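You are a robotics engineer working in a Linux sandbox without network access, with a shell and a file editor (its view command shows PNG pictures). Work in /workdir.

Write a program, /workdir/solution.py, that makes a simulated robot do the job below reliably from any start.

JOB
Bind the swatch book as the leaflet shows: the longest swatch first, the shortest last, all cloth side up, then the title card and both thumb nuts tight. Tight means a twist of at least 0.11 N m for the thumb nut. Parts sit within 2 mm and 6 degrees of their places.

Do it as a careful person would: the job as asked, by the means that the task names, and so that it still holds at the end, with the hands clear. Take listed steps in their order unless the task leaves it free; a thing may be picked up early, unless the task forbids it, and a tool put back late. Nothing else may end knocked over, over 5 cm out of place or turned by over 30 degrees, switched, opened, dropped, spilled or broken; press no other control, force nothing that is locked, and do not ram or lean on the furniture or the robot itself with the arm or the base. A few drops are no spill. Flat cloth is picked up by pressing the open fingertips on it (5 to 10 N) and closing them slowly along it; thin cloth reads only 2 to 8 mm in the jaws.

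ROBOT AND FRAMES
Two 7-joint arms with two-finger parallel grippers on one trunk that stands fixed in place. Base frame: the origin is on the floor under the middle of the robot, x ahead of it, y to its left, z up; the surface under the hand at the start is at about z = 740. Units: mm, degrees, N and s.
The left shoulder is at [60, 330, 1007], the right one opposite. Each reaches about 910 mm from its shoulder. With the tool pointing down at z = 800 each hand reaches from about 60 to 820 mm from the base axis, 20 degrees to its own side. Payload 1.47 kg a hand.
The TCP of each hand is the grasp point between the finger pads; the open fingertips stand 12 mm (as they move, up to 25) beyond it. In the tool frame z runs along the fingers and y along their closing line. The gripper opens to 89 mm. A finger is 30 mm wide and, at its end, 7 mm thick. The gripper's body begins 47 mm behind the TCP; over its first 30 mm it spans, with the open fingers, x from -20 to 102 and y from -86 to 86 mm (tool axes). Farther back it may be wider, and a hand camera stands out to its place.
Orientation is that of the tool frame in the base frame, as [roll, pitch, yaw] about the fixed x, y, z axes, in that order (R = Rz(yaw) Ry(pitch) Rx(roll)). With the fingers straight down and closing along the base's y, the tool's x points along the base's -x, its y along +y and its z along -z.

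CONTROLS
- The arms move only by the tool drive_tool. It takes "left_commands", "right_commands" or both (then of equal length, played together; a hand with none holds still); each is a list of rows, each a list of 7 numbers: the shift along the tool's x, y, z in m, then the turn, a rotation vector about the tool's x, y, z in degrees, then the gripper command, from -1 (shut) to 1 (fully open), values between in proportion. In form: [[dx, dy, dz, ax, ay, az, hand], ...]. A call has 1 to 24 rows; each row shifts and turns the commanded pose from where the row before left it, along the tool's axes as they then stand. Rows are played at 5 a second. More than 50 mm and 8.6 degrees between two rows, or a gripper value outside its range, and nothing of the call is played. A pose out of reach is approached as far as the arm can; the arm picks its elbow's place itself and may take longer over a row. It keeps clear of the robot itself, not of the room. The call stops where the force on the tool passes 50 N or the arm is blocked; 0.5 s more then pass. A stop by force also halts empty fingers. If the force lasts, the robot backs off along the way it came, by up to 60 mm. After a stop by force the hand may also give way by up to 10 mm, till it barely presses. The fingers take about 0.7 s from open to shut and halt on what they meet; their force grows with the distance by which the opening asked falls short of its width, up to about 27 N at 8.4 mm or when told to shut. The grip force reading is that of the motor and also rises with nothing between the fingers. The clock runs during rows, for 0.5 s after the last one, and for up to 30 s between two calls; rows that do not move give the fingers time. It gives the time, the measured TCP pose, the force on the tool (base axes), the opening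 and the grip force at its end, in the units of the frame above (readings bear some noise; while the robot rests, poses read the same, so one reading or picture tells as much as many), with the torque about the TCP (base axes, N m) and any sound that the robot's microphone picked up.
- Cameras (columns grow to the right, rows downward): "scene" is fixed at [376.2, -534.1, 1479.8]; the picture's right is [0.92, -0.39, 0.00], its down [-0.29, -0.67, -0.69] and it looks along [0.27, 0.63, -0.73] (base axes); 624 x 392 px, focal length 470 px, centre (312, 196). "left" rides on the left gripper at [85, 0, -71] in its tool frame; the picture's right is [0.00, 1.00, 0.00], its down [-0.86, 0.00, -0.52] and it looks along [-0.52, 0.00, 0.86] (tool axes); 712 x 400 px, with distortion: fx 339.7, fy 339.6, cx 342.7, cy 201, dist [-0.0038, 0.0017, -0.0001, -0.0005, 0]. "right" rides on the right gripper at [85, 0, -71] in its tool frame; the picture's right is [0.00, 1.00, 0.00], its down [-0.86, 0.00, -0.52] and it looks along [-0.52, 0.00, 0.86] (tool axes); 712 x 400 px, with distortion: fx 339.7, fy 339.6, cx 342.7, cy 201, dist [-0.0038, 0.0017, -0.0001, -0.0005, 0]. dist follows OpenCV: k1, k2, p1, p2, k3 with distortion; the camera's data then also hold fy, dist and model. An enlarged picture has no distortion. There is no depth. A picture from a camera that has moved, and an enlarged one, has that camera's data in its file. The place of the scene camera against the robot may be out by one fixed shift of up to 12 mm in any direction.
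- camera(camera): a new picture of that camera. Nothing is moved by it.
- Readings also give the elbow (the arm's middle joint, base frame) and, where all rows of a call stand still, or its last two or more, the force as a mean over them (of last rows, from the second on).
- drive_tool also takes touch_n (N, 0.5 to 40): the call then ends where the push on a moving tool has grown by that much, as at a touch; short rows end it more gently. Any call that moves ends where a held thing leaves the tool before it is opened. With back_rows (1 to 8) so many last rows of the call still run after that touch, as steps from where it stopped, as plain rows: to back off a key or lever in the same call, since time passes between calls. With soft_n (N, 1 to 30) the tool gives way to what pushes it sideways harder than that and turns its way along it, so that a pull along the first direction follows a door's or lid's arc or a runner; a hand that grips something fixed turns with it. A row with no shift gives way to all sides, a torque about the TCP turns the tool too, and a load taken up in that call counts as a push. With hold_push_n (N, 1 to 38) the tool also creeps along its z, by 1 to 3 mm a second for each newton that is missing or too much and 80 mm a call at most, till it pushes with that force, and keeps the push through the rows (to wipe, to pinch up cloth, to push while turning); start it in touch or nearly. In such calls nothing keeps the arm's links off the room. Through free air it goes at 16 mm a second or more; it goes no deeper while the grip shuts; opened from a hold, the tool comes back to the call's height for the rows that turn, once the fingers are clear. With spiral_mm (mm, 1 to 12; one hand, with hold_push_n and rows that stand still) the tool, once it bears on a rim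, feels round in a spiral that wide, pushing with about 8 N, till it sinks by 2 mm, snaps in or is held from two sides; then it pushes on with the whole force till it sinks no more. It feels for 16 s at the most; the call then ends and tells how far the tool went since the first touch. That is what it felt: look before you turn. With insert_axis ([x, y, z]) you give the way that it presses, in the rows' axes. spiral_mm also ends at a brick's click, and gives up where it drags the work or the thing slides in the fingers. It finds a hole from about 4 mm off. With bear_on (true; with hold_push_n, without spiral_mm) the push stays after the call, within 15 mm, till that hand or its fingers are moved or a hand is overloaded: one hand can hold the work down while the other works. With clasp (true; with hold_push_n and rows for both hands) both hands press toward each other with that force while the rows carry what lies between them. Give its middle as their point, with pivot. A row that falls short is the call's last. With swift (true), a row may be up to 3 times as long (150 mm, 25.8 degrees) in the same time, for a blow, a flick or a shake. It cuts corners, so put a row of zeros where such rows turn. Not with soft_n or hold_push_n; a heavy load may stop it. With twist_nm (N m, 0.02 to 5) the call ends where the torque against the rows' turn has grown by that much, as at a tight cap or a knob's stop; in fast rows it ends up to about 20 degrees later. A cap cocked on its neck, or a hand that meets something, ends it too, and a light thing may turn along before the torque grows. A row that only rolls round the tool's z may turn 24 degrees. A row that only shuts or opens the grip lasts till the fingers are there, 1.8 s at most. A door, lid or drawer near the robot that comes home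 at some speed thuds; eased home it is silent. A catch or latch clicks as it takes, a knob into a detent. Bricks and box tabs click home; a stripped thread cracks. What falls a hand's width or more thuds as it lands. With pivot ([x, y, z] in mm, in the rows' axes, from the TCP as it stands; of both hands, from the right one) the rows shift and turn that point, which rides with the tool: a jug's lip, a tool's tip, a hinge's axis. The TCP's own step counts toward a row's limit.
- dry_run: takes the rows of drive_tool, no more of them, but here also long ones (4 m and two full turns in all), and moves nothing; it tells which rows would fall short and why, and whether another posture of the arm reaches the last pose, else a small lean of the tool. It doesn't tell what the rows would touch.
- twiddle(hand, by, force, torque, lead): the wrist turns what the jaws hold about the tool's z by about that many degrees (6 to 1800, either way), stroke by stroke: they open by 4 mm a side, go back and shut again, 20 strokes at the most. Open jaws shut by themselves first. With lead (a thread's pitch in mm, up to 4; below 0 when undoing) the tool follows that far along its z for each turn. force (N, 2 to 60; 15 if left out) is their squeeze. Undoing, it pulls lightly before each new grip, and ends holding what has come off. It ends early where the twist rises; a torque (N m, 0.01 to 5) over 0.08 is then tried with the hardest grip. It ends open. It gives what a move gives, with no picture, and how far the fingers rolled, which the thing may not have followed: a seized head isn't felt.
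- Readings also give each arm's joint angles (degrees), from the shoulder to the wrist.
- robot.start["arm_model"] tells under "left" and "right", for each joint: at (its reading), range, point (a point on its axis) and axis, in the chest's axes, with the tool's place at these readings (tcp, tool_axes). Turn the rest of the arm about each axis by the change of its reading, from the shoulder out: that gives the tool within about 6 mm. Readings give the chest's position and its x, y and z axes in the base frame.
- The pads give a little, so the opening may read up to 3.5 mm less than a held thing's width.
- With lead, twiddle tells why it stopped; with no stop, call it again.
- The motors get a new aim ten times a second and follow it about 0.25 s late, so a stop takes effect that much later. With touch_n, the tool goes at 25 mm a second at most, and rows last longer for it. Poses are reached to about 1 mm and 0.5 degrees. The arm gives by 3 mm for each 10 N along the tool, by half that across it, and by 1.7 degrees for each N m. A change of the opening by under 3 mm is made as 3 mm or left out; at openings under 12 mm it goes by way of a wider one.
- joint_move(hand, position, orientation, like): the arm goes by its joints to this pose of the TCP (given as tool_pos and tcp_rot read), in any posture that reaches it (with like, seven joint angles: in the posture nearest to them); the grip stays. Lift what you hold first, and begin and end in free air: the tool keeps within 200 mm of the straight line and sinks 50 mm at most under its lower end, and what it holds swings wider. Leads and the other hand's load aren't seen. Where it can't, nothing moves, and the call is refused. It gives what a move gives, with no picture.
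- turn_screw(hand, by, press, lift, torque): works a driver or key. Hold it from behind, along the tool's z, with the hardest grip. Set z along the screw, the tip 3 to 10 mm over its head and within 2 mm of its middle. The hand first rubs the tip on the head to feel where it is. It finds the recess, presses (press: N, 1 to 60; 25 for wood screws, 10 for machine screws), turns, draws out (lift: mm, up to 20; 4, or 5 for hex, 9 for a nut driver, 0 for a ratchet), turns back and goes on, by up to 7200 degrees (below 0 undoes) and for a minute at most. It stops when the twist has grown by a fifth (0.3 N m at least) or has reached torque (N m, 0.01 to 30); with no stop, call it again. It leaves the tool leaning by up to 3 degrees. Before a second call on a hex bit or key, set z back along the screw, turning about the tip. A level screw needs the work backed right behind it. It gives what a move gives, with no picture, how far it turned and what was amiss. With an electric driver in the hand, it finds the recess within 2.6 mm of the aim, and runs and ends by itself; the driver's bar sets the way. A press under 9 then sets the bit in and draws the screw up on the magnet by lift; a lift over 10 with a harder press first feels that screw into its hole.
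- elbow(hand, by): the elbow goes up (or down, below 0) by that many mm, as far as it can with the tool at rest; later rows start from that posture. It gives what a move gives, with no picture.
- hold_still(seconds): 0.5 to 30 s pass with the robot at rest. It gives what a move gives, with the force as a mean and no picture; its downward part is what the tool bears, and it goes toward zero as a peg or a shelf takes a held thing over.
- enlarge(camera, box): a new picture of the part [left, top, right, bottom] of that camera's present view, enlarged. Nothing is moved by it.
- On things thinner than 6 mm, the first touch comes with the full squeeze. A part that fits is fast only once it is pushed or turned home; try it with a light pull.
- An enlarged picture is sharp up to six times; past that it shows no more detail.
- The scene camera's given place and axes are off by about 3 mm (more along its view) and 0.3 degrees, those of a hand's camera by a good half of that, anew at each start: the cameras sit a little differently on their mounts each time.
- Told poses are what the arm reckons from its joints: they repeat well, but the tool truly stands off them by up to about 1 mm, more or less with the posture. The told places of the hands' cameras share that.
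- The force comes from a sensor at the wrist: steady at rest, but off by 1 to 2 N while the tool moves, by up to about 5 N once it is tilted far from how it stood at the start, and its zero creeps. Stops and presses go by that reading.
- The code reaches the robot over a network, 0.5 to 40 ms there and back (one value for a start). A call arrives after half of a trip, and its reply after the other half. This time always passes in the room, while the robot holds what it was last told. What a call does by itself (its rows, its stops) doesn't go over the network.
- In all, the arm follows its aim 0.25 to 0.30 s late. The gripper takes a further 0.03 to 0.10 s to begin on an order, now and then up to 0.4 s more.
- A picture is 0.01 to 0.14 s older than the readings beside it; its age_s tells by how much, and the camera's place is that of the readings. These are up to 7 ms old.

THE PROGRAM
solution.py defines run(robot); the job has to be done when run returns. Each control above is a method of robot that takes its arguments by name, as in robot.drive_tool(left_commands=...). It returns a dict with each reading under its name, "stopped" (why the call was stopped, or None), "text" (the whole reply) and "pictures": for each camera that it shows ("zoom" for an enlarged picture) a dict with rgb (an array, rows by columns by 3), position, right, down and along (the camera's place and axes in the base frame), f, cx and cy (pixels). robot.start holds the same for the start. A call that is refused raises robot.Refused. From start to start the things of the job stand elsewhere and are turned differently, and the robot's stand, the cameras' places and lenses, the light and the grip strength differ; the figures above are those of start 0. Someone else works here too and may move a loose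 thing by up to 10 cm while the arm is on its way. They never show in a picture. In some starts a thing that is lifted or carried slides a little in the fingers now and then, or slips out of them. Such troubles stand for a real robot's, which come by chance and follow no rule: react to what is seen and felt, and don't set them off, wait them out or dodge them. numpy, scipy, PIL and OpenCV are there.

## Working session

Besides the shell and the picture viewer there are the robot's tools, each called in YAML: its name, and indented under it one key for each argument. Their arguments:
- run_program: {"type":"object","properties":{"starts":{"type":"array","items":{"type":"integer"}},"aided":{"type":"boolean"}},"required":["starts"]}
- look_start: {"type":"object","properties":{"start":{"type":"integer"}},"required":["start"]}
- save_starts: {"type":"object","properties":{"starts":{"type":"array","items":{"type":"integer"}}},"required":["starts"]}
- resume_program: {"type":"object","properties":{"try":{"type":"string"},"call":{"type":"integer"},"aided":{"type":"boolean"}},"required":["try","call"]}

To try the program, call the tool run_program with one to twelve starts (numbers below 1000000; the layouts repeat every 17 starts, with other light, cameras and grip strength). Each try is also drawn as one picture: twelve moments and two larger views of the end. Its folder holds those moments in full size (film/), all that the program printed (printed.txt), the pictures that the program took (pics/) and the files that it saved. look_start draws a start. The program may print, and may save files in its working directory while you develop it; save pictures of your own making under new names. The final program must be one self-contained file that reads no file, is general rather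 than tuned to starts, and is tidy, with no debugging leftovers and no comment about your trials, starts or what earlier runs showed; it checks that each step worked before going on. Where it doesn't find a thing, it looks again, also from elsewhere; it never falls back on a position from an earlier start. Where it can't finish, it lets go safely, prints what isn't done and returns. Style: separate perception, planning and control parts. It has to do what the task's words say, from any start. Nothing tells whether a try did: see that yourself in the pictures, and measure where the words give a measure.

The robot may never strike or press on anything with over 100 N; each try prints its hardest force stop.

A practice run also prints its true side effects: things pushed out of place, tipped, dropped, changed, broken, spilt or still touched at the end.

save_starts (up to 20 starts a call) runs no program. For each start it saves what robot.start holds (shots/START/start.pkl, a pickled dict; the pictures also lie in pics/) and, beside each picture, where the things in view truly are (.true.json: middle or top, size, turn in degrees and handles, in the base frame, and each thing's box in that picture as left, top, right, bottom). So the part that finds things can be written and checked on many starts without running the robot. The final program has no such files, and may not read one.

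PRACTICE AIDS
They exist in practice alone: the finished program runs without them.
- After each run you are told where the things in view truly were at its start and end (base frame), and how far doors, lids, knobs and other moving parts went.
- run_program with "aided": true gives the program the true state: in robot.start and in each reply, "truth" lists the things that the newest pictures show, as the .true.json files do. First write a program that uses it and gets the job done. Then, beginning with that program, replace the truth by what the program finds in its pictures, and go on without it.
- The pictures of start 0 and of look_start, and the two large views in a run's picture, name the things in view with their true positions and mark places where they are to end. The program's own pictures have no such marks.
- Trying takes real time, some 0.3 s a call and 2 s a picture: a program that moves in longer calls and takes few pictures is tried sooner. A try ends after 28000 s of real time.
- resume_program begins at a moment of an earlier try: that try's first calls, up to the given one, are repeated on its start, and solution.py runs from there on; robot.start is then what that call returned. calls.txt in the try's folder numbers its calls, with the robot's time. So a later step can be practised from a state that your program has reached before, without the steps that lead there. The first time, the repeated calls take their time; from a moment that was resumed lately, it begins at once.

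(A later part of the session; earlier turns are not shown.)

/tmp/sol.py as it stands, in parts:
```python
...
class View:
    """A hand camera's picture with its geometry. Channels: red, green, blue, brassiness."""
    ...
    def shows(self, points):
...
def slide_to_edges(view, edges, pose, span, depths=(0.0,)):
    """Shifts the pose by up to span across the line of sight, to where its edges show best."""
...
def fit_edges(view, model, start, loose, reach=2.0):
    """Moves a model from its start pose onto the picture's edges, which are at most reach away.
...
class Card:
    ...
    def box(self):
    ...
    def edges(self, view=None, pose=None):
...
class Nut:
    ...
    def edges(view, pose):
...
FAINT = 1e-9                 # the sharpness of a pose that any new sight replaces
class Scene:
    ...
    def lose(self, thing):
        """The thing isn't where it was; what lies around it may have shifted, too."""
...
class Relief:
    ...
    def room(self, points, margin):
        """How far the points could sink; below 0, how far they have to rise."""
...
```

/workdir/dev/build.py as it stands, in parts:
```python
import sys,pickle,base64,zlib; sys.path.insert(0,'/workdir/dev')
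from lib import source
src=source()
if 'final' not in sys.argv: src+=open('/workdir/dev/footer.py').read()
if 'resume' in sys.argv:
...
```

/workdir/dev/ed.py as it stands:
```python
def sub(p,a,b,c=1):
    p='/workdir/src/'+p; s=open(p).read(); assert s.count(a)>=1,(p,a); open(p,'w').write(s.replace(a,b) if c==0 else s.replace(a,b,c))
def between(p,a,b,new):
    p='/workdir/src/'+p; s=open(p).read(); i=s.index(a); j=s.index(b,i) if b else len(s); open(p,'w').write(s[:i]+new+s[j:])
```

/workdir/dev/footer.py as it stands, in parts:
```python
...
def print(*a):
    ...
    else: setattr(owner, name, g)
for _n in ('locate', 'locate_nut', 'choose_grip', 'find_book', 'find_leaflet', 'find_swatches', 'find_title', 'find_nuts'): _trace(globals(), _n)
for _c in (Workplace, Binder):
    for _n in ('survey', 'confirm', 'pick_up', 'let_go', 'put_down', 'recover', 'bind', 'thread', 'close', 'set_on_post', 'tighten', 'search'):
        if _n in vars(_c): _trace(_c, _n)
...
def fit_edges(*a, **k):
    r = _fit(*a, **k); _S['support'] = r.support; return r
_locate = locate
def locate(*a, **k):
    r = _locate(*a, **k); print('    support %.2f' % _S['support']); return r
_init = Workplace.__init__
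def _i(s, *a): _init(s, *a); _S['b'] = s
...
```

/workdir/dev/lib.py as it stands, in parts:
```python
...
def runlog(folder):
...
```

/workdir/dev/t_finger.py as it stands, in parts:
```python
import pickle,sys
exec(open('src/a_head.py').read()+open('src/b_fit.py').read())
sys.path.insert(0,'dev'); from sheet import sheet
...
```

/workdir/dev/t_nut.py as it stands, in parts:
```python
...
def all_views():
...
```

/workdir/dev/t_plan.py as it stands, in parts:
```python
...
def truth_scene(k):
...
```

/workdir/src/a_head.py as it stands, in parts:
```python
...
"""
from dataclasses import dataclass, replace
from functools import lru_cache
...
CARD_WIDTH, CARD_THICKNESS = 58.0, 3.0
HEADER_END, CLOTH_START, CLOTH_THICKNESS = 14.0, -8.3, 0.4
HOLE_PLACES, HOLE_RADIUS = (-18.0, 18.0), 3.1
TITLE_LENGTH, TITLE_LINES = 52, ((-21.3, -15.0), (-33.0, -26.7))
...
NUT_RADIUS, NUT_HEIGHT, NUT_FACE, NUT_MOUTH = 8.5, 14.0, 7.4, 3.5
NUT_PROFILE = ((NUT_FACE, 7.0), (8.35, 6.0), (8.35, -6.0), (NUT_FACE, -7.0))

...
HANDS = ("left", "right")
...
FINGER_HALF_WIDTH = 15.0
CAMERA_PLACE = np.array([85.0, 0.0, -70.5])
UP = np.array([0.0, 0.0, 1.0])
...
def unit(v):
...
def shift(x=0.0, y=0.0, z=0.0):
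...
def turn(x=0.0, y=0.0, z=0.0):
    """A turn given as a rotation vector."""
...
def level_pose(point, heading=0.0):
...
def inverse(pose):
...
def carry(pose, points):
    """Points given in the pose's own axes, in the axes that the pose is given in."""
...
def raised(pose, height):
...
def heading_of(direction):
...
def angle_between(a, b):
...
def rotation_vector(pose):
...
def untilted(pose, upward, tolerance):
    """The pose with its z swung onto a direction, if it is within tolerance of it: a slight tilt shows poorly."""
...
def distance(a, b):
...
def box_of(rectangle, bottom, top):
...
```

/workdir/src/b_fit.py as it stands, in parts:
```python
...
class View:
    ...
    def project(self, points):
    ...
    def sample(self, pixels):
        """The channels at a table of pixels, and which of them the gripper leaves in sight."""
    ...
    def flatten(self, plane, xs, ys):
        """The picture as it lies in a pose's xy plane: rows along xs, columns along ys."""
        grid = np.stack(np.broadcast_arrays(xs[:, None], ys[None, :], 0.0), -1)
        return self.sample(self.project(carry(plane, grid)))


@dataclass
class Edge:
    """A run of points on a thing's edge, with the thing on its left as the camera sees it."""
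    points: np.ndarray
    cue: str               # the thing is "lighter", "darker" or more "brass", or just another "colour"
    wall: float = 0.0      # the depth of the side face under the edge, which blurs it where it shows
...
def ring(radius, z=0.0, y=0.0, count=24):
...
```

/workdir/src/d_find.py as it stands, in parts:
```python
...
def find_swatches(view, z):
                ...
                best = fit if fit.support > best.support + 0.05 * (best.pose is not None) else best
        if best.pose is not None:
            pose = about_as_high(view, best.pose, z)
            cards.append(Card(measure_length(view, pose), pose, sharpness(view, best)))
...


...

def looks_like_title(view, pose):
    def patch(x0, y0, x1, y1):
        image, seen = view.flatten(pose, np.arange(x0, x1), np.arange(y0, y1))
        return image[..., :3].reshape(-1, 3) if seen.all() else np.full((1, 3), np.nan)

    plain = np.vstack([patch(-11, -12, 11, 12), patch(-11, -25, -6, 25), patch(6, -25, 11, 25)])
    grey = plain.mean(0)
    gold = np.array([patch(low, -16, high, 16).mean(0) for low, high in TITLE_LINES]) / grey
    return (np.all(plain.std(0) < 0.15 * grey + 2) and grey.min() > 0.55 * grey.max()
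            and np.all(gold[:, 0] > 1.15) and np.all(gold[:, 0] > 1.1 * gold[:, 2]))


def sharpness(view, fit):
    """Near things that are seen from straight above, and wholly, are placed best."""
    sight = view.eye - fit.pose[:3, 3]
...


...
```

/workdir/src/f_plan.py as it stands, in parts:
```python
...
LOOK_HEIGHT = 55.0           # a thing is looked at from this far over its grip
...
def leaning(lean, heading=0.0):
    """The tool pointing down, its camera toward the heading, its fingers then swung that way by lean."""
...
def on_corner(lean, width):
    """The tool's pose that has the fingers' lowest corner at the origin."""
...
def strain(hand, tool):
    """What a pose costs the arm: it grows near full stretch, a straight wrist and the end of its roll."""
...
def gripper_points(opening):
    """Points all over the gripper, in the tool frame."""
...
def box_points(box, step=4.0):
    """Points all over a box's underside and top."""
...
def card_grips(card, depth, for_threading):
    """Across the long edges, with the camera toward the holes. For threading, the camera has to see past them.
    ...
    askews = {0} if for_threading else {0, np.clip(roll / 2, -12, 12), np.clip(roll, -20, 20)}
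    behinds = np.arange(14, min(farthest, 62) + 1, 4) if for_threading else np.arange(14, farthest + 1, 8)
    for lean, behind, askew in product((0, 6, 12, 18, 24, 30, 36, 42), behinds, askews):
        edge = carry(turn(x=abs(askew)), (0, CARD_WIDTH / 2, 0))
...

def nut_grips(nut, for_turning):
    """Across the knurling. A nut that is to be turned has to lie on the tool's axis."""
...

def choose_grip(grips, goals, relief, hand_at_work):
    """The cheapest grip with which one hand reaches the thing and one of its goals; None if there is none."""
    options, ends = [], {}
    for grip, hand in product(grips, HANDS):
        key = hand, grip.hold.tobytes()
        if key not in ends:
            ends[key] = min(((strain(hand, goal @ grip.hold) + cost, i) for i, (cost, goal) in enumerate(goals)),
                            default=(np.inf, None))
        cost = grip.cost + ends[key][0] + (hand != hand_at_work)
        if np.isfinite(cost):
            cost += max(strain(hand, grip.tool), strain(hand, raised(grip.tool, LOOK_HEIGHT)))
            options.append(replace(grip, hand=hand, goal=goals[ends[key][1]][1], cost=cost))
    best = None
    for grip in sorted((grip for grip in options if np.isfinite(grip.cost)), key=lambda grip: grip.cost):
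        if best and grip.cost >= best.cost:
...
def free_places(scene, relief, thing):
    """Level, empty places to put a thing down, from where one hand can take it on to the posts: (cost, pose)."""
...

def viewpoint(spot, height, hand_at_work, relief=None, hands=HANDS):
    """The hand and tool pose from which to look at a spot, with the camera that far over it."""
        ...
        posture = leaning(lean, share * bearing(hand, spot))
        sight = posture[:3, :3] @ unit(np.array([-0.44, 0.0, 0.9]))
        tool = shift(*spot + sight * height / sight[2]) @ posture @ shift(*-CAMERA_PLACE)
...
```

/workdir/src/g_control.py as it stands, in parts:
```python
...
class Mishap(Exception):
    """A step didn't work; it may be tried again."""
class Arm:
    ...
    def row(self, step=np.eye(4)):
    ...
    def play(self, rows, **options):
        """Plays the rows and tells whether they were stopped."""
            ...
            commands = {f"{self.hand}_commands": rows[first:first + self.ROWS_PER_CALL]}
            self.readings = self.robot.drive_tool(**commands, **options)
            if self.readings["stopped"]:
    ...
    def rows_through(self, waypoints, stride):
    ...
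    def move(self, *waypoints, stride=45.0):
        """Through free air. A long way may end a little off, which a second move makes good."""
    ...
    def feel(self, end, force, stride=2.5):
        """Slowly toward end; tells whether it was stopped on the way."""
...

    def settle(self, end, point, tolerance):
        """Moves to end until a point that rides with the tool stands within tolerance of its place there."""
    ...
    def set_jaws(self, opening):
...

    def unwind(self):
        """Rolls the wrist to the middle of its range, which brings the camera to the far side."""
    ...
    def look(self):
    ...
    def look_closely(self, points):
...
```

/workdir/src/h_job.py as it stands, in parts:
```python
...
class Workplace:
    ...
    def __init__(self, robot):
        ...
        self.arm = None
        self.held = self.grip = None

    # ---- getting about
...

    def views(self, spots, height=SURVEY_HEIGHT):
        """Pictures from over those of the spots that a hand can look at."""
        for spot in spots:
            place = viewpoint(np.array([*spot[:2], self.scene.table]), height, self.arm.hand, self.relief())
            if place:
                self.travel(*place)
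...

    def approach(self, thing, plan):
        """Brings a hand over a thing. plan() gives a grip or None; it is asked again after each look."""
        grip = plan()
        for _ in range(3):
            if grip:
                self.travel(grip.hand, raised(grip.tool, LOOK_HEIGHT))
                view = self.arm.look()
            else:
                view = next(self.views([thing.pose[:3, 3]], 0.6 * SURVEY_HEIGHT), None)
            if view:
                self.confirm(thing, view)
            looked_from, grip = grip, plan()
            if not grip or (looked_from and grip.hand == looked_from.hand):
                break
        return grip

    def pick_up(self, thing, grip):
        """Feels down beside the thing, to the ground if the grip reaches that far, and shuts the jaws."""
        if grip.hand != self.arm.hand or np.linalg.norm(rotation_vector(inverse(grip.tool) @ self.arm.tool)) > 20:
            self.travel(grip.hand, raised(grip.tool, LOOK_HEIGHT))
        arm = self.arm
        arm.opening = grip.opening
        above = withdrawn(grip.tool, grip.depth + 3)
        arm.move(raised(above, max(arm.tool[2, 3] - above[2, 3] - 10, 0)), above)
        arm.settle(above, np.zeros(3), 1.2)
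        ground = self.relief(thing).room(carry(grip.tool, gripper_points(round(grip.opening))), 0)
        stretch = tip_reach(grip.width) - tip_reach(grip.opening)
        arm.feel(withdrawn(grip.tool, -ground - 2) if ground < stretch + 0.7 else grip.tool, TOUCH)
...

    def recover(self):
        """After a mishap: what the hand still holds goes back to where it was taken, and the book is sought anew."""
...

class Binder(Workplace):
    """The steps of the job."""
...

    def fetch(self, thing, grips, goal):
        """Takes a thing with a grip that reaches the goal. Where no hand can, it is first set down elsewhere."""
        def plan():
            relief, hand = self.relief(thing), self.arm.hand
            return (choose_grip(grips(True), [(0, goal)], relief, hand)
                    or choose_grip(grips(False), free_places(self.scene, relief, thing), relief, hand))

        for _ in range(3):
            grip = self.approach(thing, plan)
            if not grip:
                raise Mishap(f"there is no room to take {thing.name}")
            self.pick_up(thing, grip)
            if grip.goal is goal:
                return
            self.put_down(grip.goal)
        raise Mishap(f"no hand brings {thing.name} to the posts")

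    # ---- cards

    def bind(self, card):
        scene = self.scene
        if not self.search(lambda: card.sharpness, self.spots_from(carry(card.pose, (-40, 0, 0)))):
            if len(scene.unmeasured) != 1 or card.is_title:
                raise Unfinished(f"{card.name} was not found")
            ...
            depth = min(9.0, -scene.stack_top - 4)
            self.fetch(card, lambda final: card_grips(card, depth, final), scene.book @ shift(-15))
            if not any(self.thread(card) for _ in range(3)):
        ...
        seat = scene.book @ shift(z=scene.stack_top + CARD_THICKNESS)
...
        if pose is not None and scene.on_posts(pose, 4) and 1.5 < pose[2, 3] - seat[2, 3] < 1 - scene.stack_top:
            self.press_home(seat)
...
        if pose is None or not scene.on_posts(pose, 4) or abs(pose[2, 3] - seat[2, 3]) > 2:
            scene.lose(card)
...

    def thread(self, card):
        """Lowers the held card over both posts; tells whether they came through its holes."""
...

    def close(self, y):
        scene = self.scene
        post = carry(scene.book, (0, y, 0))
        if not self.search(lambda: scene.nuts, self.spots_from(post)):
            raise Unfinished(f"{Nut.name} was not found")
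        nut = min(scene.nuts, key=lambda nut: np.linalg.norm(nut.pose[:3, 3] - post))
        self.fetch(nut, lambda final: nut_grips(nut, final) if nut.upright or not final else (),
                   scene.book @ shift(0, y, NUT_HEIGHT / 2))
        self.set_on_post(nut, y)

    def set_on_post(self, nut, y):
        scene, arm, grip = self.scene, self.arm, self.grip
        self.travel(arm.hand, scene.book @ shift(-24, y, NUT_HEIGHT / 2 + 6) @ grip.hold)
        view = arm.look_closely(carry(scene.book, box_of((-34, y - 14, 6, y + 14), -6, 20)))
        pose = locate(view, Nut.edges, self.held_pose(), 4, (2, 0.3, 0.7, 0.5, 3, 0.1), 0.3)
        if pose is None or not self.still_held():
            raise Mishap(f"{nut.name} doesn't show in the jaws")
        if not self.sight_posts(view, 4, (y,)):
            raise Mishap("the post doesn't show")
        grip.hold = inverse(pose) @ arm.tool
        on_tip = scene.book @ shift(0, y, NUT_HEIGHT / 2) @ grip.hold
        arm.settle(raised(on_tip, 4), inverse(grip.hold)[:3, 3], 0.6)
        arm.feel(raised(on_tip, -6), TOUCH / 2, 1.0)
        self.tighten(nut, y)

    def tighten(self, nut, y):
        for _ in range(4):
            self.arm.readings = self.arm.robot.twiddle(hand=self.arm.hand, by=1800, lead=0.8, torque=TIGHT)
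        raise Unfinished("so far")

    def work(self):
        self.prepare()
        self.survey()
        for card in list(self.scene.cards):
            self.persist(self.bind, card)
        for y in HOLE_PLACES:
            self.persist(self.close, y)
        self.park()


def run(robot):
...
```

```bash
cd /workdir && python - <<'E'
import sys; sys.path.insert(0,'/workdir/dev')
from ed import *
sub('a_head.py','NUT_PROFILE = ','THREAD_PITCH = 0.8\nNUT_PROFILE = ')
sub('a_head.py','CAMERA_PLACE = np.array([85.0, 0.0, -70.5])','CAMERA_PLACE, CAMERA_SIGHT = np.array([85.0, 0.0, -70.5]), np.array([-0.44, 0.0, 0.9])     # in the tool frame')
sub('b_fit.py','''        return self.sample(self.project(carry(plane, grid)))
''','''        return self.sample(self.project(carry(plane, grid)))

    def patch(self, plane, rectangle):
        """The colours in a rectangle of a pose's xy plane; not numbers where it is out of sight."""
        x0, y0, x1, y1 = rectangle
        image, seen = self.flatten(plane, np.arange(x0, x1), np.arange(y0, y1))
        return image[seen][:, :3] if seen.mean() > 0.8 else np.full((1, 3), np.nan)
''')
p='d_find.py'
between(p,'def looks_like_title','def sharpness','''def looks_like_title(view, pose):
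    plain = np.vstack([view.patch(pose, part) for part in ((-11, -12, 11, 12), (-11, -25, -6, 25), (6, -25, 11, 25))])
    grey = plain.mean(0)
    gold = np.array([view.patch(pose, (low, -16, high, 16)).mean(0) for low, high in TITLE_LINES]) / grey
    return (np.all(plain.std(0) < 0.15 * grey + 2) and grey.min() > 0.55 * grey.max()
            and np.all(gold[:, 0] > 1.15) and np.all(gold[:, 0] > 1.1 * gold[:, 2]))


def looks_like_swatch(view, pose):
    header, cloth = (view.patch(pose, (x, -25, x + 3, 25)).mean(0) for x in (CLOTH_START + 1.5, CLOTH_START - 4))
    return (cloth / header).min() < 0.88 and header.min() > 0.65 * header.max()


''')
sub(p,'        if best.pose is not None:\n            pose = about','        if best.pose is not None and looks_like_swatch(view, best.pose):\n            pose = about')

p='f_plan.py'
sub(p,'''    behinds = np.arange(14, min(farthest, 62) + 1, 4) if for_threading else np.arange(14, farthest + 1, 8)
''','''    balance = card.length / 2 - HEADER_END - 8
    behinds = np.arange(14, min(farthest, 62) + 1, 4) if for_threading else np.arange(14, farthest + 1, 8)
    behinds, best = behinds[abs(behinds - balance) < 60], best if for_threading else balance
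''')
sub(p,'sight = posture[:3, :3] @ unit(np.array([-0.44, 0.0, 0.9]))','sight = posture[:3, :3] @ CAMERA_SIGHT')
sub(p,'def viewpoint(','''def choose_drag(thing, grips, relief, hand_at_work):
    """Where the jaws find no room: the hand, the pose of its shut fingertips on the thing, and the shortest
    free slide after which they do; None if there is none. grips(thing) gives the ways to take it."""
    points = box_points(thing.box)
    underside = carry(thing.pose, points[points[:, 2] < -1])
    middle = carry(thing.pose, thing.box.mean(0))
    top = middle + UP * (np.ptp(thing.box[:, 2]) / 2)
    slack = min(relief.room(underside, 0), 0) - 1.5
    for way in (way for reach in (8, 16, 28, 45, 70) for way in ring(reach, count=12)):
        if any(relief.room(underside + share * way, 0) < slack for share in np.linspace(0, 1, 24)):
            continue
        moved = replace(thing, pose=shift(*way) @ thing.pose)
        if not choose_grip(grips(moved), None, relief, hand_at_work):
            continue
        presses = [(hand, shift(*top) @ turn(z=heading) @ on_corner(lean, 0) @ shift(-FINGER_HALF_WIDTH * (lean == 0)))
                   for hand, lean, heading in product(HANDS, (0, 15, 30), (0, -45, 45))]
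        costs = [max(strain(hand, tool), strain(hand, shift(*way) @ tool)) + (hand != hand_at_work)
                 if relief.room(carry(tool, gripper_points(0)), 2) > -2 else np.inf for hand, tool in presses]
        if np.isfinite(min(costs)):
            return *presses[np.argmin(costs)], way
    return None


def in_sight(tool, point):
    return angle_between(carry(inverse(tool), point) - CAMERA_PLACE, CAMERA_SIGHT) < 24


def viewpoint(''')
between(p,'def choose_grip(','    best = None\n','''def choose_grip(grips, goals, relief, hand_at_work):
    """The cheapest grip with which one hand reaches the thing and one of its goals, given as (cost, pose);
    None if there is none. Without goals it only has to reach the thing."""
    options, ends = [], {}
    for grip, hand in product(grips, HANDS):
        key = hand, grip.hold.tobytes()
        if key not in ends:
            ends[key] = min(((strain(hand, goal @ grip.hold) + cost, goal) for cost, goal in goals),
                            key=lambda end: end[0], default=(np.inf, None)) if goals is not None else (0, None)
        cost = grip.cost + ends[key][0] + (hand != hand_at_work)
        if np.isfinite(cost):
            cost += max(strain(hand, grip.tool), strain(hand, raised(grip.tool, LOOK_HEIGHT)))
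            options.append(replace(grip, hand=hand, goal=ends[key][1], cost=cost))
''')

p='g_control.py'
sub(p,'    def unwind(self):','''    def run_down(self, pitch, torque):
        """Turns what stands between the jaws down its thread; tells whether it came to bear that torque."""
        for _ in range(5):
            self.readings = self.robot.twiddle(hand=self.hand, by=1800, lead=pitch, torque=torque)
            self.opening = self.width
            if self.readings["stopped"]:
                return "torque asked" in self.readings["stopped"]
        return False

    def unwind(self):''')

p='h_job.py'
between(p,'    def approach(self','    def pick_up','''    def approach(self, thing, plan):
        """Brings a hand over a thing. plan() gives a grip or None; it is asked again after each look."""
        grip = plan()
        for _ in range(3):
            if grip and in_sight(raised(grip.tool, LOOK_HEIGHT), thing.pose[:3, 3]):
                self.travel(grip.hand, raised(grip.tool, LOOK_HEIGHT))
                view = self.arm.look()
            else:
                view = next(self.views([thing.pose[:3, 3]], 0.55 * SURVEY_HEIGHT, [grip.hand] if grip else HANDS), None)
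            if view:
                self.confirm(thing, view)
            looked_for, grip = grip, plan()
            if not grip or (looked_for and grip.hand == looked_for.hand):
                break
        return grip

    def drag(self, thing, hand, tool, way):
        """Slides a thing along under the shut fingertips."""
        self.travel(hand, raised(tool, 45))
        self.arm.set_jaws(0)
        self.arm.move(raised(tool, 6))
        self.arm.feel(raised(tool, -8), TOUCH / 2)
        self.arm.slide(way, TOUCH)
        self.arm.move(raised(self.arm.tool, 40))
        thing.pose, thing.sharpness = shift(*way) @ thing.pose, FAINT

''')
sub('g_control.py','    def settle(','''    def slide(self, way, push):
        """Sideways while the tool keeps pushing."""
        self.play([self.row()] * 2 + self.rows_through([shift(*way) @ self.tool], 4.0), hold_push_n=push)

    def settle(''')
sub(p,'def views(self, spots, height=SURVEY_HEIGHT):','def views(self, spots, height=SURVEY_HEIGHT, hands=HANDS):')
sub(p,'height, self.arm.hand, self.relief())\n            if place','height, self.arm.hand, self.relief(), hands)\n            if place')
sub(p,'''        if grip.hand != self.arm.hand or np.linalg.norm(rotation_vector(inverse(grip.tool) @ self.arm.tool)) > 20:
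''','''        if grip.hand != self.arm.hand or not close_to(self.arm.tool, raised(grip.tool, LOOK_HEIGHT)):
''')
sub('f_plan.py','def in_sight(','''def close_to(tool, other):
    return distance(tool, other) < 25 and np.linalg.norm(rotation_vector(inverse(tool) @ other)) < 20


def in_sight(''')
between(p,'    def fetch(self','    # ---- cards','''    def fetch(self, thing, grips, goal):
        """Takes a thing with a grip that reaches the goal. Where there is none, the thing is first set down
        elsewhere or slid to where the jaws find room. grips(thing, final) gives the ways to take it."""
        def plan():
            relief, hand = self.relief(thing), self.arm.hand
            return (choose_grip(grips(thing, True), [(0, goal)], relief, hand)
                    or choose_grip(grips(thing, False), free_places(self.scene, relief, thing), relief, hand))

        for _ in range(4):
            grip = self.approach(thing, plan)
            if grip:
                self.pick_up(thing, grip)
                if grip.goal is goal:
                    return
                self.put_down(grip.goal)
                continue
            slide = choose_drag(thing, lambda moved: grips(moved, False), self.relief(thing), self.arm.hand)
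            if not slide:
                raise Mishap(f"there is no room to take {thing.name}")
            self.drag(thing, *slide)
        raise Mishap(f"no hand brings {thing.name} to the posts")

''')
sub(p,'lambda final: card_grips(card, depth, final)','lambda card, final: card_grips(card, depth, final)')
sub(p,'''            pose = self.sight_card(card.stacked_edges, seat, ON_STACK)
        if pose is None or''','''            pose = self.sight_card(card.stacked_edges, seat, ON_STACK)
        if pose is not None and 1.2 < abs(carry(inverse(seat) @ pose, card.box.mean(0))[1]) < 8:
            self.square(card, seat)
            pose = self.sight_card(card.stacked_edges, seat, ON_STACK)
        if pose is None or''')
sub(p,'    def thread(self, card):','''    def square(self, card, seat):
        """Shuts the jaws once on the sides of a card that lies askew on the posts."""
        arm, lookout, relief = self.arm, self.arm.tool, self.relief(card)
        grips = card_grips(replace(card, pose=seat), CARD_THICKNESS + 1, True)
        grip = choose_grip(grips, None, relief, arm.hand, [arm.hand])
        if grip:
            arm.opening = grip.opening
            arm.move(raised(grip.tool, 30))
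            arm.settle(raised(grip.tool, 8), np.zeros(3), 0.5)
            arm.feel(grip.tool, TOUCH)
            arm.set_jaws(0)
            arm.set_jaws(grip.opening)
            arm.move(raised(grip.tool, 30), lookout)

    def thread(self, card):''')
sub('f_plan.py','def choose_grip(grips, goals, relief, hand_at_work):','def choose_grip(grips, goals, relief, hand_at_work, hands=HANDS):')
sub('f_plan.py','for grip, hand in product(grips, HANDS):','for grip, hand in product(grips, hands):')
between(p,'    def close(self, y):','',"""    def close(self, y):
        \"\"\"Puts a nut on the post at y, unless it has one, and turns it tight.\"\"\"
        scene = self.scene
        if y in scene.closed_posts:
            self.reach_for_nut(y)
        else:
            post = carry(scene.book, (0, y, 0))
            if not self.search(lambda: scene.nuts, self.spots_from(self.last_nut_spot)):
                raise Unfinished(f"{Nut.name} was not found")
            nut = min(scene.nuts, key=lambda nut: np.linalg.norm(nut.pose[:3, 3] - post))
            try:
                self.fetch(nut, lambda nut, final: nut_grips(nut, final) if nut.upright or not final else (),
                           scene.book @ shift(0, y, NUT_HEIGHT / 2))
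                self.set_on_post(nut, y)
            finally:
                self.last_nut_spot = (self.held_pose() if self.held else nut.pose)[:3, 3]
        bears = self.arm.run_down(THREAD_PITCH, TIGHT)
        self.arm.move(raised(self.arm.tool, 30))
        self.arm.unwind()
        pose = self.sight_nut(y)
        if not bears or carry(inverse(scene.book), pose[:3, 3])[2] > scene.stack_top + NUT_HEIGHT / 2 + 2:
            raise Mishap(f"{Nut.name} isn't tight yet")

    def set_on_post(self, nut, y):
        \"\"\"Lowers the held nut until it bears on the post's tip.\"\"\"
        scene, arm, grip = self.scene, self.arm, self.grip
        self.travel(arm.hand, scene.book @ shift(-24, y, NUT_HEIGHT / 2 + 9) @ grip.hold)
        view = arm.look_closely(carry(scene.book, box_of((-36, y - 14, 6, y + 14), -6, 23)))
        pose = locate(view, Nut.edges, self.held_pose(), 5, (2, 0.3, 2, 0.5, 6, 0.1), 0.4)
        if pose is None or not self.still_held():
            raise Mishap(f"{nut.name} doesn't show in the jaws")
        in_tool = inverse(arm.tool) @ pose
        grip.hold = inverse(untilted(pose, UP, 3)) @ arm.tool
        if abs(in_tool[0, 3]) > 1.6 or angle_between(in_tool[:3, 2], -UP) > 6:
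            raise Mishap(f"{nut.name} sits askew in the jaws")
        if not self.sight_posts(view, 4, (y,)):
            raise Mishap("the post doesn't show")
        on_tip = scene.book @ shift(0, y, NUT_HEIGHT / 2) @ turn(x=180) @ shift(*-in_tool[:3, 3])
        arm.settle(raised(on_tip, 3), in_tool[:3, 3], 0.5)
        if not arm.feel(raised(on_tip, -7), TOUCH / 2, 1.0) or not self.still_held():
            raise Mishap(f"{nut.name} doesn't bear on the post")
        scene.nuts.remove(nut)
        scene.closed_posts.append(y)
        self.held = None

    def sight_nut(self, y):
        \"\"\"The pose of the nut on the post at y, seen from just over it.\"\"\"
        scene = self.scene
        seat = scene.book @ shift(0, y, scene.stack_top + NUT_HEIGHT / 2)
        tool = raised(seat, 55) @ leaning(0)
        self.travel(min(HANDS, key=lambda hand: strain(hand, tool) + (hand != self.arm.hand)), tool)
        view = self.arm.look_closely(carry(seat, Nut.box * 1.6))
        pose = locate(view, Nut.edges, raised(seat, 2), 4, (0.7, 0.7, 4, 2, 2, 0.1), 0.5)
        if pose is None:
            scene.closed_posts.remove(y)
            self.last_nut_spot = seat[:3, 3]
            raise Mishap(f"{Nut.name} doesn't sit on its post")
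        return pose

    def reach_for_nut(self, y):
        \"\"\"Brings the open jaws around a nut that is on its post.\"\"\"
        middle = self.sight_nut(y)[:3, 3]
        tool = level_pose(middle, heading_of(self.scene.book[:3, 0])) @ turning_hold()
        self.arm.opening = 2 * NUT_RADIUS + 9
        self.arm.move(raised(tool, 14))
        self.arm.settle(raised(tool, 14), np.zeros(3), 0.5)
        if self.arm.feel(tool, TOUCH):
            raise Mishap(f"the fingers met something beside {Nut.name}")

    # ---- the whole

    def work(self):
        self.prepare()
        self.survey()
        for card in list(self.scene.cards):
            self.persist(self.bind, card)
        self.last_nut_spot = self.scene.book[:3, 3]
        for y in (*HOLE_PLACES, HOLE_PLACES[0]):       # the second nut may take load off the first
            self.persist(self.close, y)
        self.park()

    def give_up(self):
        \"\"\"Puts down what is held and draws the hand back.\"\"\"
        for step in (self.free_hand, self.park):
            with suppress(Mishap, self.arm.robot.Refused):
                step()

    def left_to_do(self):
        return [f"bind {card.name}" for card in self.scene.cards] + ["make both thumb nuts tight"]


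def run(robot):
    binder = Binder(robot)
    try:
        binder.work()
        print("The book is bound and both nuts are tight.")
    except (Unfinished, Mishap, robot.Refused) as trouble:
        binder.give_up()
        print(f"Not done, because {trouble}. Left to do: {', '.join(binder.left_to_do())}.")
""")
between(p,'    def recover(self):','class Binder','''    def free_hand(self):
        """What the hand still holds goes back to where it was taken."""
        if self.held and self.still_held():
            self.put_down(self.grip.pose)
        elif self.held:
            self.scene.lose(self.held)
            self.let_go()

    def recover(self):
        """After a mishap the hand is freed, and the book is checked for having shifted."""
        self.free_hand()
        self.find_the_book(self.around_book(BOOK_SPOTS))


''')
sub(p,'        self.held = self.grip = None\n','        self.held = self.grip = self.last_nut_spot = None\n')
sub('a_head.py','from dataclasses','from contextlib import suppress\nfrom dataclasses')
sub('f_plan.py','def nut_grips(','''def turning_hold():
    """The tool's pose in the frame of a nut that it turns."""
    return shift(-FINGER_HALF_WIDTH, 0, NUT_HEIGHT / 2 - 10) @ on_corner(0, 2 * NUT_RADIUS)


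def nut_grips(''')
E
sed -i "s/'tighten', 'search')/'search', 'drag', 'square', 'press_home', 'sight_nut', 'reach_for_nut')/; s/for _n in ('locate', 'locate_nut', 'choose_grip',/for _n in ('locate', 'locate_nut', 'choose_drag',/" dev/footer.py
python - <<'E'
import re
p='/workdir/dev/footer.py'; s=open(p).read()
s=s.replace("""_locate = locate
def locate(*a, **k):
    r = _locate(*a, **k); print('    support %.2f' % _S['support']); return r
""","""_locate = locate
def locate(*a, **k):
    _S['fits'] = []; r = _locate(*a, **k); print('    support %.2f' % max([f.support for f in _S['fits'] if r is None or f.pose is r])); return r
""").replace("_S['support'] = r.support; return r","_S.setdefault('fits', []).append(r); return r")
open(p,'w').write(s)
E
python dev/t_scene.py | grep -v '\[\]$' | grep -v ^008 | cut -c1-150; python dev/t_plan.py | cut -c1-250 | sed -n '1,6p'; python dev/build.py resume 017_start4 999
```

```text
011_start0#69 h290 6 2 0.8s ['posts(L182 z760 tilt0)']
011_start0#71 h290 2 2 1.1s ['posts(LNone z760 tilt0)']
011_start0#73 h290 9 1 1.0s ['posts(LNone z778 tilt2)', 'posts(LNone z769 tilt16)', 'posts(LNone z760 tilt0)']
011_start0#84 h291 8 2 1.1s ['134: d98.5 z760 tilt0 L182', 'posts(LNone z760 tilt0)']
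011_start0#86 h163 3 1 0.7s ['134: d97.6 z760 tilt0 LNone']
012_start0#80 h158 3 0 0.8s ['posts(LNone z760 tilt0)']
012_start0#89 h291 7 2 1.1s ['166: d69.0 z760 tilt0 L166', 'posts(L182 z760 tilt0)']
[  1.07   2.72  97.72 151.43]
0 [714. 134.] 198:l12/d9.0/o14/c1.3 182:l12/d9.0/o14/c0.3 166:l6/d9.0/o14/c0.4 150:r18/d9.0/o14/c5.6 134:l12/d9.0/o14/c1.2 118:l6/d9.0/o14/c0.4 102:l18/d9.0/o14/c2.1 86:l6/d9.0/o14/c0.9 70:l12/d9.0/o14/c0.2 52:r36/d6.6/o14/c6.1
     nuts [ 750. -123.] -- relay r15/d12.0/o14/c1.6 [644. -41. 756.] | [765. -22.] -- relay r25/d12.0/o14/c2.4 [644. -41. 756.]
1 [664. 134.] 198:l12/d9.0/o14/c0.3 182:l6/d9.0/o14/c0.4 166:l6/d9.0/o14/c0.4 150:r12/d9.0/o14/c2.8 134:r12/d9.0/o14/c0.4 118:l6/d9.0/o14/c1.4 102:l12/d9.0/o14/c0.3 86:l0/d9.0/o14/c0.9 70:l6/d9.0/o14/c0.4 52:l12/d7.0/o14/c0.2
     nuts [ 800. -172.] -- relay r25/d12.0/o14/c3.8 [614. -91. 756.] | [716. -60.] -- relay l25/d12.0/o14/c2.1 [654. -16. 756.]
2 [664. 134.] 198:l12/d9.0/o14/c0.3 182:l6/d9.0/o14/c0.4 166:l6/d9.0/o14/c0.4 150:r12/d9.0/o14/c4.0 134:r12/d9.0/o14/c0.4 118:l6/d9.0/o14/c1.4 102:l12/d9.0/o14/c0.3 86:l0/d9.0/o14/c0.9 70:l6/d9.0/o14/c0.4 52:l12/d7.0/o14/c0.2
     nuts [ 669. -289.] -- relay r0/d11.0/o14/c2.3 [ 574. -116.  756.] | [ 587. -295.] -- relay r0/d11.0/o14/c1.9 [ 474. -216.  756.]
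resume from call 173 of [22, 36, 51, 66, 80, 95, 110, 124, 138, 152, 173]
1808 lines
```

resume_program:
  try: "017_start4"
  call: 173
  aided: true

```text
start 4: the program ran to its end; ended at 748 s after 146 calls; force stops 0; side effects: none; picture: runs/018_start4/film.png
truly, at the start (base frame, mm): red swatch middle [584.0, -18.0, 758.0], turned -88.0 degrees; green swatch middle [592.0, 476.0, 758.0], turned -91.0 degrees; cream swatch middle [590.0, 294.0, 758.0], turned -89.0 degrees; blue swatch middle [578.0, -197.0, 758.0], turned -88.0 degrees; yellow swatch middle [576.0, 75.0, 758.0], turned -91.0 degrees; purple swatch middle [574.0, 564.0, 758.0], turned -89.0 degrees; teal swatch middle [572.0, -107.0, 758.0], turned -88.0 degrees; orange swatch middle [525.0, 385.0, 758.0], turned -91.0 degrees; pink swatch middle [663.0, 384.0, 758.0], turned -89.0 degrees; title card middle [712.0, 74.0, 758.0], turned -90.0 degrees; thumb nut middle [653.0, -118.0, 756.0], turned 166.0 degrees; thumb nut middle [667.0, -293.0, 747.0], turned 70.0 degrees; book back middle [578.0, 184.0, 770.0], turned -90.0 degrees; swatch work board middle [609.0, 184.0, 748.0], turned -90.0 degrees; swatch book leaflet middle [873.0, 170.0, 873.0], turned -90.0 degrees
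truly, at the end (base frame, mm): red swatch middle [578.0, 185.0, 754.0], turned -90.0 degrees; green swatch middle [586.0, 186.0, 757.0], turned -90.0 degrees; cream swatch middle [594.0, 185.0, 760.0], turned -90.0 degrees; blue swatch middle [602.0, 184.0, 763.0], turned -90.0 degrees; yellow swatch middle [610.0, 185.0, 766.0], turned -90.0 degrees; purple swatch middle [618.0, 185.0, 769.0], turned -90.0 degrees; teal swatch middle [626.0, 185.0, 772.0], turned -90.0 degrees; orange swatch middle [634.0, 185.0, 775.0], turned -89.0 degrees; pink swatch middle [642.0, 185.0, 778.0], turned -88.0 degrees; title card middle [651.0, 185.0, 781.0], turned -89.0 degrees; thumb nut middle [663.0, 167.0, 790.0], turned 128.0 degrees; thumb nut middle [663.0, 203.0, 790.0], turned 98.0 degrees
Trying again: a thumb nut isn't tight yet.
Trying again: a thumb nut isn't tight yet.
Trying again: a thumb nut isn't tight yet.
Trying again: a thumb nut isn't tight yet.
Trying again: a thumb nut isn't tight yet.
Trying again: a thumb nut isn't tight yet.
The book is bound and both nuts are tight.
END 319 calls
```

```bash
cd /workdir; python - <<'E'
import sys; sys.path.insert(0,'/workdir/dev')
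from t_title import *
import collections
stat=collections.defaultdict(list)
def V():
    for name,k,v in all_views(): yield name,k,v
    for f,k in (('016_start4',4),('016_start0',0)):
        for n,e in runlog(f).items():
            if e['picture']['f']<400 and n<27: yield f'{f}#{n}',k,View(e['picture'],e['tool'],e['place'],e['width'])
for name,k,v in V():
    if name[:3] in('011','012') and int(name.split('#')[1])>30: continue
    for c in truth_scene(k).cards:
        if not v.shows(carry(c.pose,box_of((-14,-29,14,29),0,0))): continue
        e=Card().edges(); f=fit_edges(v,lambda *_:e,slide_to_edges(v,e,c.pose,4),(5,5,5,3,3,5))
        h,cl=(v.patch(f.pose,(x,-25,x+3,25)).mean(0) for x in (CLOTH_START+1.5,CLOTH_START-4))
        stat[c.length].append((f.support,(cl/h).min(),h.min()/h.max()))
for l,a in sorted(stat.items()): a=np.array(a); print(l,len(a),'support',np.percentile(a[:,0],[0,10,50]),'cloth',np.percentile(a[:,1],[0,50,100]),'white',a[:,2].min().round(2))
E
```

```text
52 31 support [0.41 0.49 0.69] cloth [0.96 1.   1.15] white 0.82
70 34 support [1. 1. 1.] cloth [0.48 0.53 0.55] white 0.83
86 31 support [0.95 1.   1.  ] cloth [0.29 0.33 0.38] white 0.77
102 28 support [0.99 1.   1.  ] cloth [nan nan nan] white nan
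118 18 support [0.98 0.98 1.  ] cloth [0.23 0.26 0.34] white 0.81
134 40 support [0.97 1.   1.  ] cloth [0.25 0.3  0.39] white 0.81
150 20 support [0.98 0.98 0.98] cloth [0.4  0.42 0.45] white 0.84
166 40 support [0.97 1.   1.  ] cloth [0.69 0.73 0.75] white 0.83
182 22 support [0.96 0.98 1.  ] cloth [0.25 0.28 0.3 ] white 0.8
198 43 support [0.99 1.   1.  ] cloth [0.14 0.23 0.27] white 0.85
```

```bash
cd /workdir; grep -E 'twiddle|Trying|^> (close|set_on|reach)|0.70, 0.70|support|touch_n' runs/018_start4/log.txt | grep -A1 -E 'twiddle|Trying|^> (close|set_on|reach)|0.70, 0.70|touch_n' | grep -v '^--' | sed -e "s/drive_tool //; s/{'hand[^}]*}//; s/ \[0.70, 0.70.*0.50 / /; s/the twist at the wrist rose to the torque asked for/TWIST/; s/stopped in row.*asked/TOUCH/" | cut -c1-175 | head -64
```

```text
> close -18.00
   #177 left {'touch_n': 6.0} t228.8 [654.3, -119.2, 779.4] [-179.7, -14.9, -40.3] F [0.1, 0.2, 0.5] w 30.7 q6 [47.3, -18.6]  
   #180 left {'touch_n': 3.0} t233.6 [635.2, -66.9, 779.4] [-179.9, -14.9, -45.6] F [-0.4, 0.1, 1.5] w 15.7 q6 [40.4, -32.7]  
   #186 left {'touch_n': 6.0} t241.9 [634.3, -65.3, 778.0] [179.8, 0.1, 20.1] F [0.1, 0.1, 0.3] w 30.7 q6 [69.8, 39.4]  
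> set_on_post Nut(<634.44 -65.08 755.83|0.0 0.0 -0.0>) -18.00
    support 0.85
   #191 left {'touch_n': 3.0} t249.4 [663.5, 166.7, 816.5] [-179.8, 0.1, -0.2] F [0.1, -0.1, 1.0] w 16.8 q6 [61.3, -4.7] TOUCH; the commanded pose now lies on the row's line, 
   #192 twiddle left  t309.6 [663.1, 167.0, 814.6] [-179.6, 0.6, 169.4] F [-0.2, 0.2, 0.4] w 25.6 q6 [55.9, -161.6]  ['fingers rolled: 1090.0', 'strokes: 7']
   #193 twiddle left  t386.2 [664.2, 167.8, 813.2] [-179.2, -0.2, -145.4] F [-0.2, 0.0, 0.4] w 25.9 q6 [55.4, -118.3] TWIST ['fingers rolled: 1043.0', 'strokes: 8']
  = locate <663.92 166.57 791.64|0.0 0.0 -0.0> 4 -> <664.87 167.15 791.24|-0.6 0.3 -0.0> (0.2s)
    support 0.83
> close 18.00
   #202 right {'touch_n': 6.0} t401.5 [666.9, -294.3, 768.3] [179.9, 0.0, 0.1] F [0.4, 0.3, 0.3] w 30.7 q6 [51.3, -14.7]  
   #205 right {'touch_n': 3.0} t406.8 [553.9, -165.5, 777.2] [-179.8, 0.2, 0.0] F [0.5, 0.4, 0.4] w 15.7 q6 [42.1, -1.4] TOUCH; the commanded pose now lies on the row's line, 
   #213 left {'touch_n': 6.0} t422.7 [553.7, -165.1, 778.7] [-179.9, -0.2, -39.9] F [-0.6, 0.2, 0.5] w 30.7 q6 [65.5, 13.4]  
> set_on_post Nut(<553.99 -164.88 756.59|0.0 0.0 0.0>) 18.00
    support 0.79
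   #218 left {'touch_n': 3.0} t431.1 [663.1, 202.9, 818.0] [179.8, -0.1, 0.2] F [-0.1, -0.1, 1.1] w 15.7 q6 [53.5, 17.9] TOUCH; the commanded pose now lies on the row's line, 
   #219 twiddle left  t491.5 [663.4, 202.0, 815.7] [-179.9, 0.8, 169.9] F [-0.4, -0.4, 0.7] w 24.8 q6 [56.6, -160.4]  ['fingers rolled: 1090.0', 'strokes: 7']
   #220 twiddle left  t567.8 [663.3, 203.5, 812.5] [-179.1, 0.4, -140.4] F [-0.3, -0.2, 0.5] w 25.3 q6 [53.4, -115.8] TWIST ['fingers rolled: 1043.0', 'strokes: 8']
  = locate <663.22 202.70 791.64|0.0 0.0 -0.0> 4 -> <665.09 202.83 792.03|-0.2 0.3 -0.0> (0.2s)
    support 0.89
Trying again: a thumb nut isn't tight yet.
    support 0.94
> close 18.00
> reach_for_nut 18.00
  = locate <663.22 202.70 791.64|0.0 0.0 -0.0> 4 -> <664.95 202.79 791.96|-0.1 0.5 -0.0> (0.1s)
    support 0.92
   #234 left {'touch_n': 6.0} t583.5 [664.7, 202.1, 814.1] [179.8, -0.1, 0.0] F [-0.5, 0.1, 0.4] w 25.6 q6 [52.8, 13.0]  
   #235 twiddle left  t594.5 [664.7, 202.0, 814.0] [179.9, -0.1, -9.0] F [-0.2, -0.1, 0.5] w 25.3 q6 [52.9, 4.9] TWIST ['fingers rolled: 2.0', 'strokes: 2']
  = locate <663.22 202.70 791.64|0.0 0.0 -0.0> 4 -> <665.01 202.41 791.87|-0.2 0.2 -0.0> (0.1s)
    support 0.94
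Trying again: a thumb nut isn't tight yet.
    support 0.94
> close 18.00
> reach_for_nut 18.00
  = locate <663.22 202.70 791.64|0.0 0.0 -0.0> 4 -> <664.70 202.11 791.38|-0.1 0.3 -0.0> (0.2s)
    support 0.90
   #245 left {'touch_n': 6.0} t605.7 [665.2, 202.4, 813.9] [179.9, 0.2, 0.0] F [-0.7, -0.2, 0.5] w 25.9 q6 [53.4, 13.3]  
   #246 twiddle left  t617.0 [665.1, 202.0, 813.8] [-180.0, 0.2, -12.4] F [-0.4, -0.3, 0.4] w 25.9 q6 [53.5, 2.1] TWIST ['fingers rolled: 1.0', 'strokes: 2']
  = locate <663.22 202.70 791.64|0.0 0.0 -0.0> 4 -> <665.05 202.26 791.84|-0.2 0.3 -0.0> (0.1s)
    support 0.97
Trying again: a thumb nut isn't tight yet.
    support 0.94
> close 18.00
> reach_for_nut 18.00
  = locate <663.22 202.70 791.64|0.0 0.0 -0.0> 4 -> <664.98 202.49 791.66|-0.2 0.3 -0.0> (0.1s)
    support 0.92
   #261 left {'touch_n': 6.0} t632.1 [665.3, 203.2, 813.9] [-179.7, 0.1, 0.1] F [-0.4, -0.5, 0.3] w 25.6 q6 [53.3, 13.9]  
   #262 twiddle left  t643.5 [665.3, 202.4, 813.8] [-179.8, 0.0, -15.0] F [-0.3, -0.3, 0.5] w 25.9 q6 [53.1, 0.1] TWIST ['fingers rolled: 10.0', 'strokes: 2']
  = locate <663.22 202.70 791.64|0.0 0.0 -0.0> 4 -> <664.34 202.76 790.60|0.0 0.1 -0.0> (0.1s)
    support 0.86
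> close -18.00
> reach_for_nut -18.00
  = locate <663.19 166.70 791.64|0.0 0.0 -0.0> 4 -> <664.77 166.96 790.94|-0.2 0.3 -0.0> (0.1s)
    support 0.79
   #274 left {'touch_n': 6.0} t654.6 [664.7, 166.8, 813.4] [179.8, 0.5, 0.3] F [-0.5, -0.3, 0.4] w 25.6 q6 [54.7, 17.0]  
   #275 twiddle left  t666.2 [664.5, 166.6, 813.3] [179.7, 0.1, -18.9] F [-0.5, -0.3, 0.8] w 25.9 q6 [54.4, -0.5] TWIST ['fingers rolled: 11.0', 'strokes: 2']
  = locate <663.19 166.70 791.64|0.0 0.0 -0.0> 4 -> <665.15 166.52 791.85|-0.3 0.4 -0.0> (0.1s)
    support 0.88
Trying again: a thumb nut isn't tight yet.
    support 0.94
> close -18.00
> reach_for_nut -18.00
```

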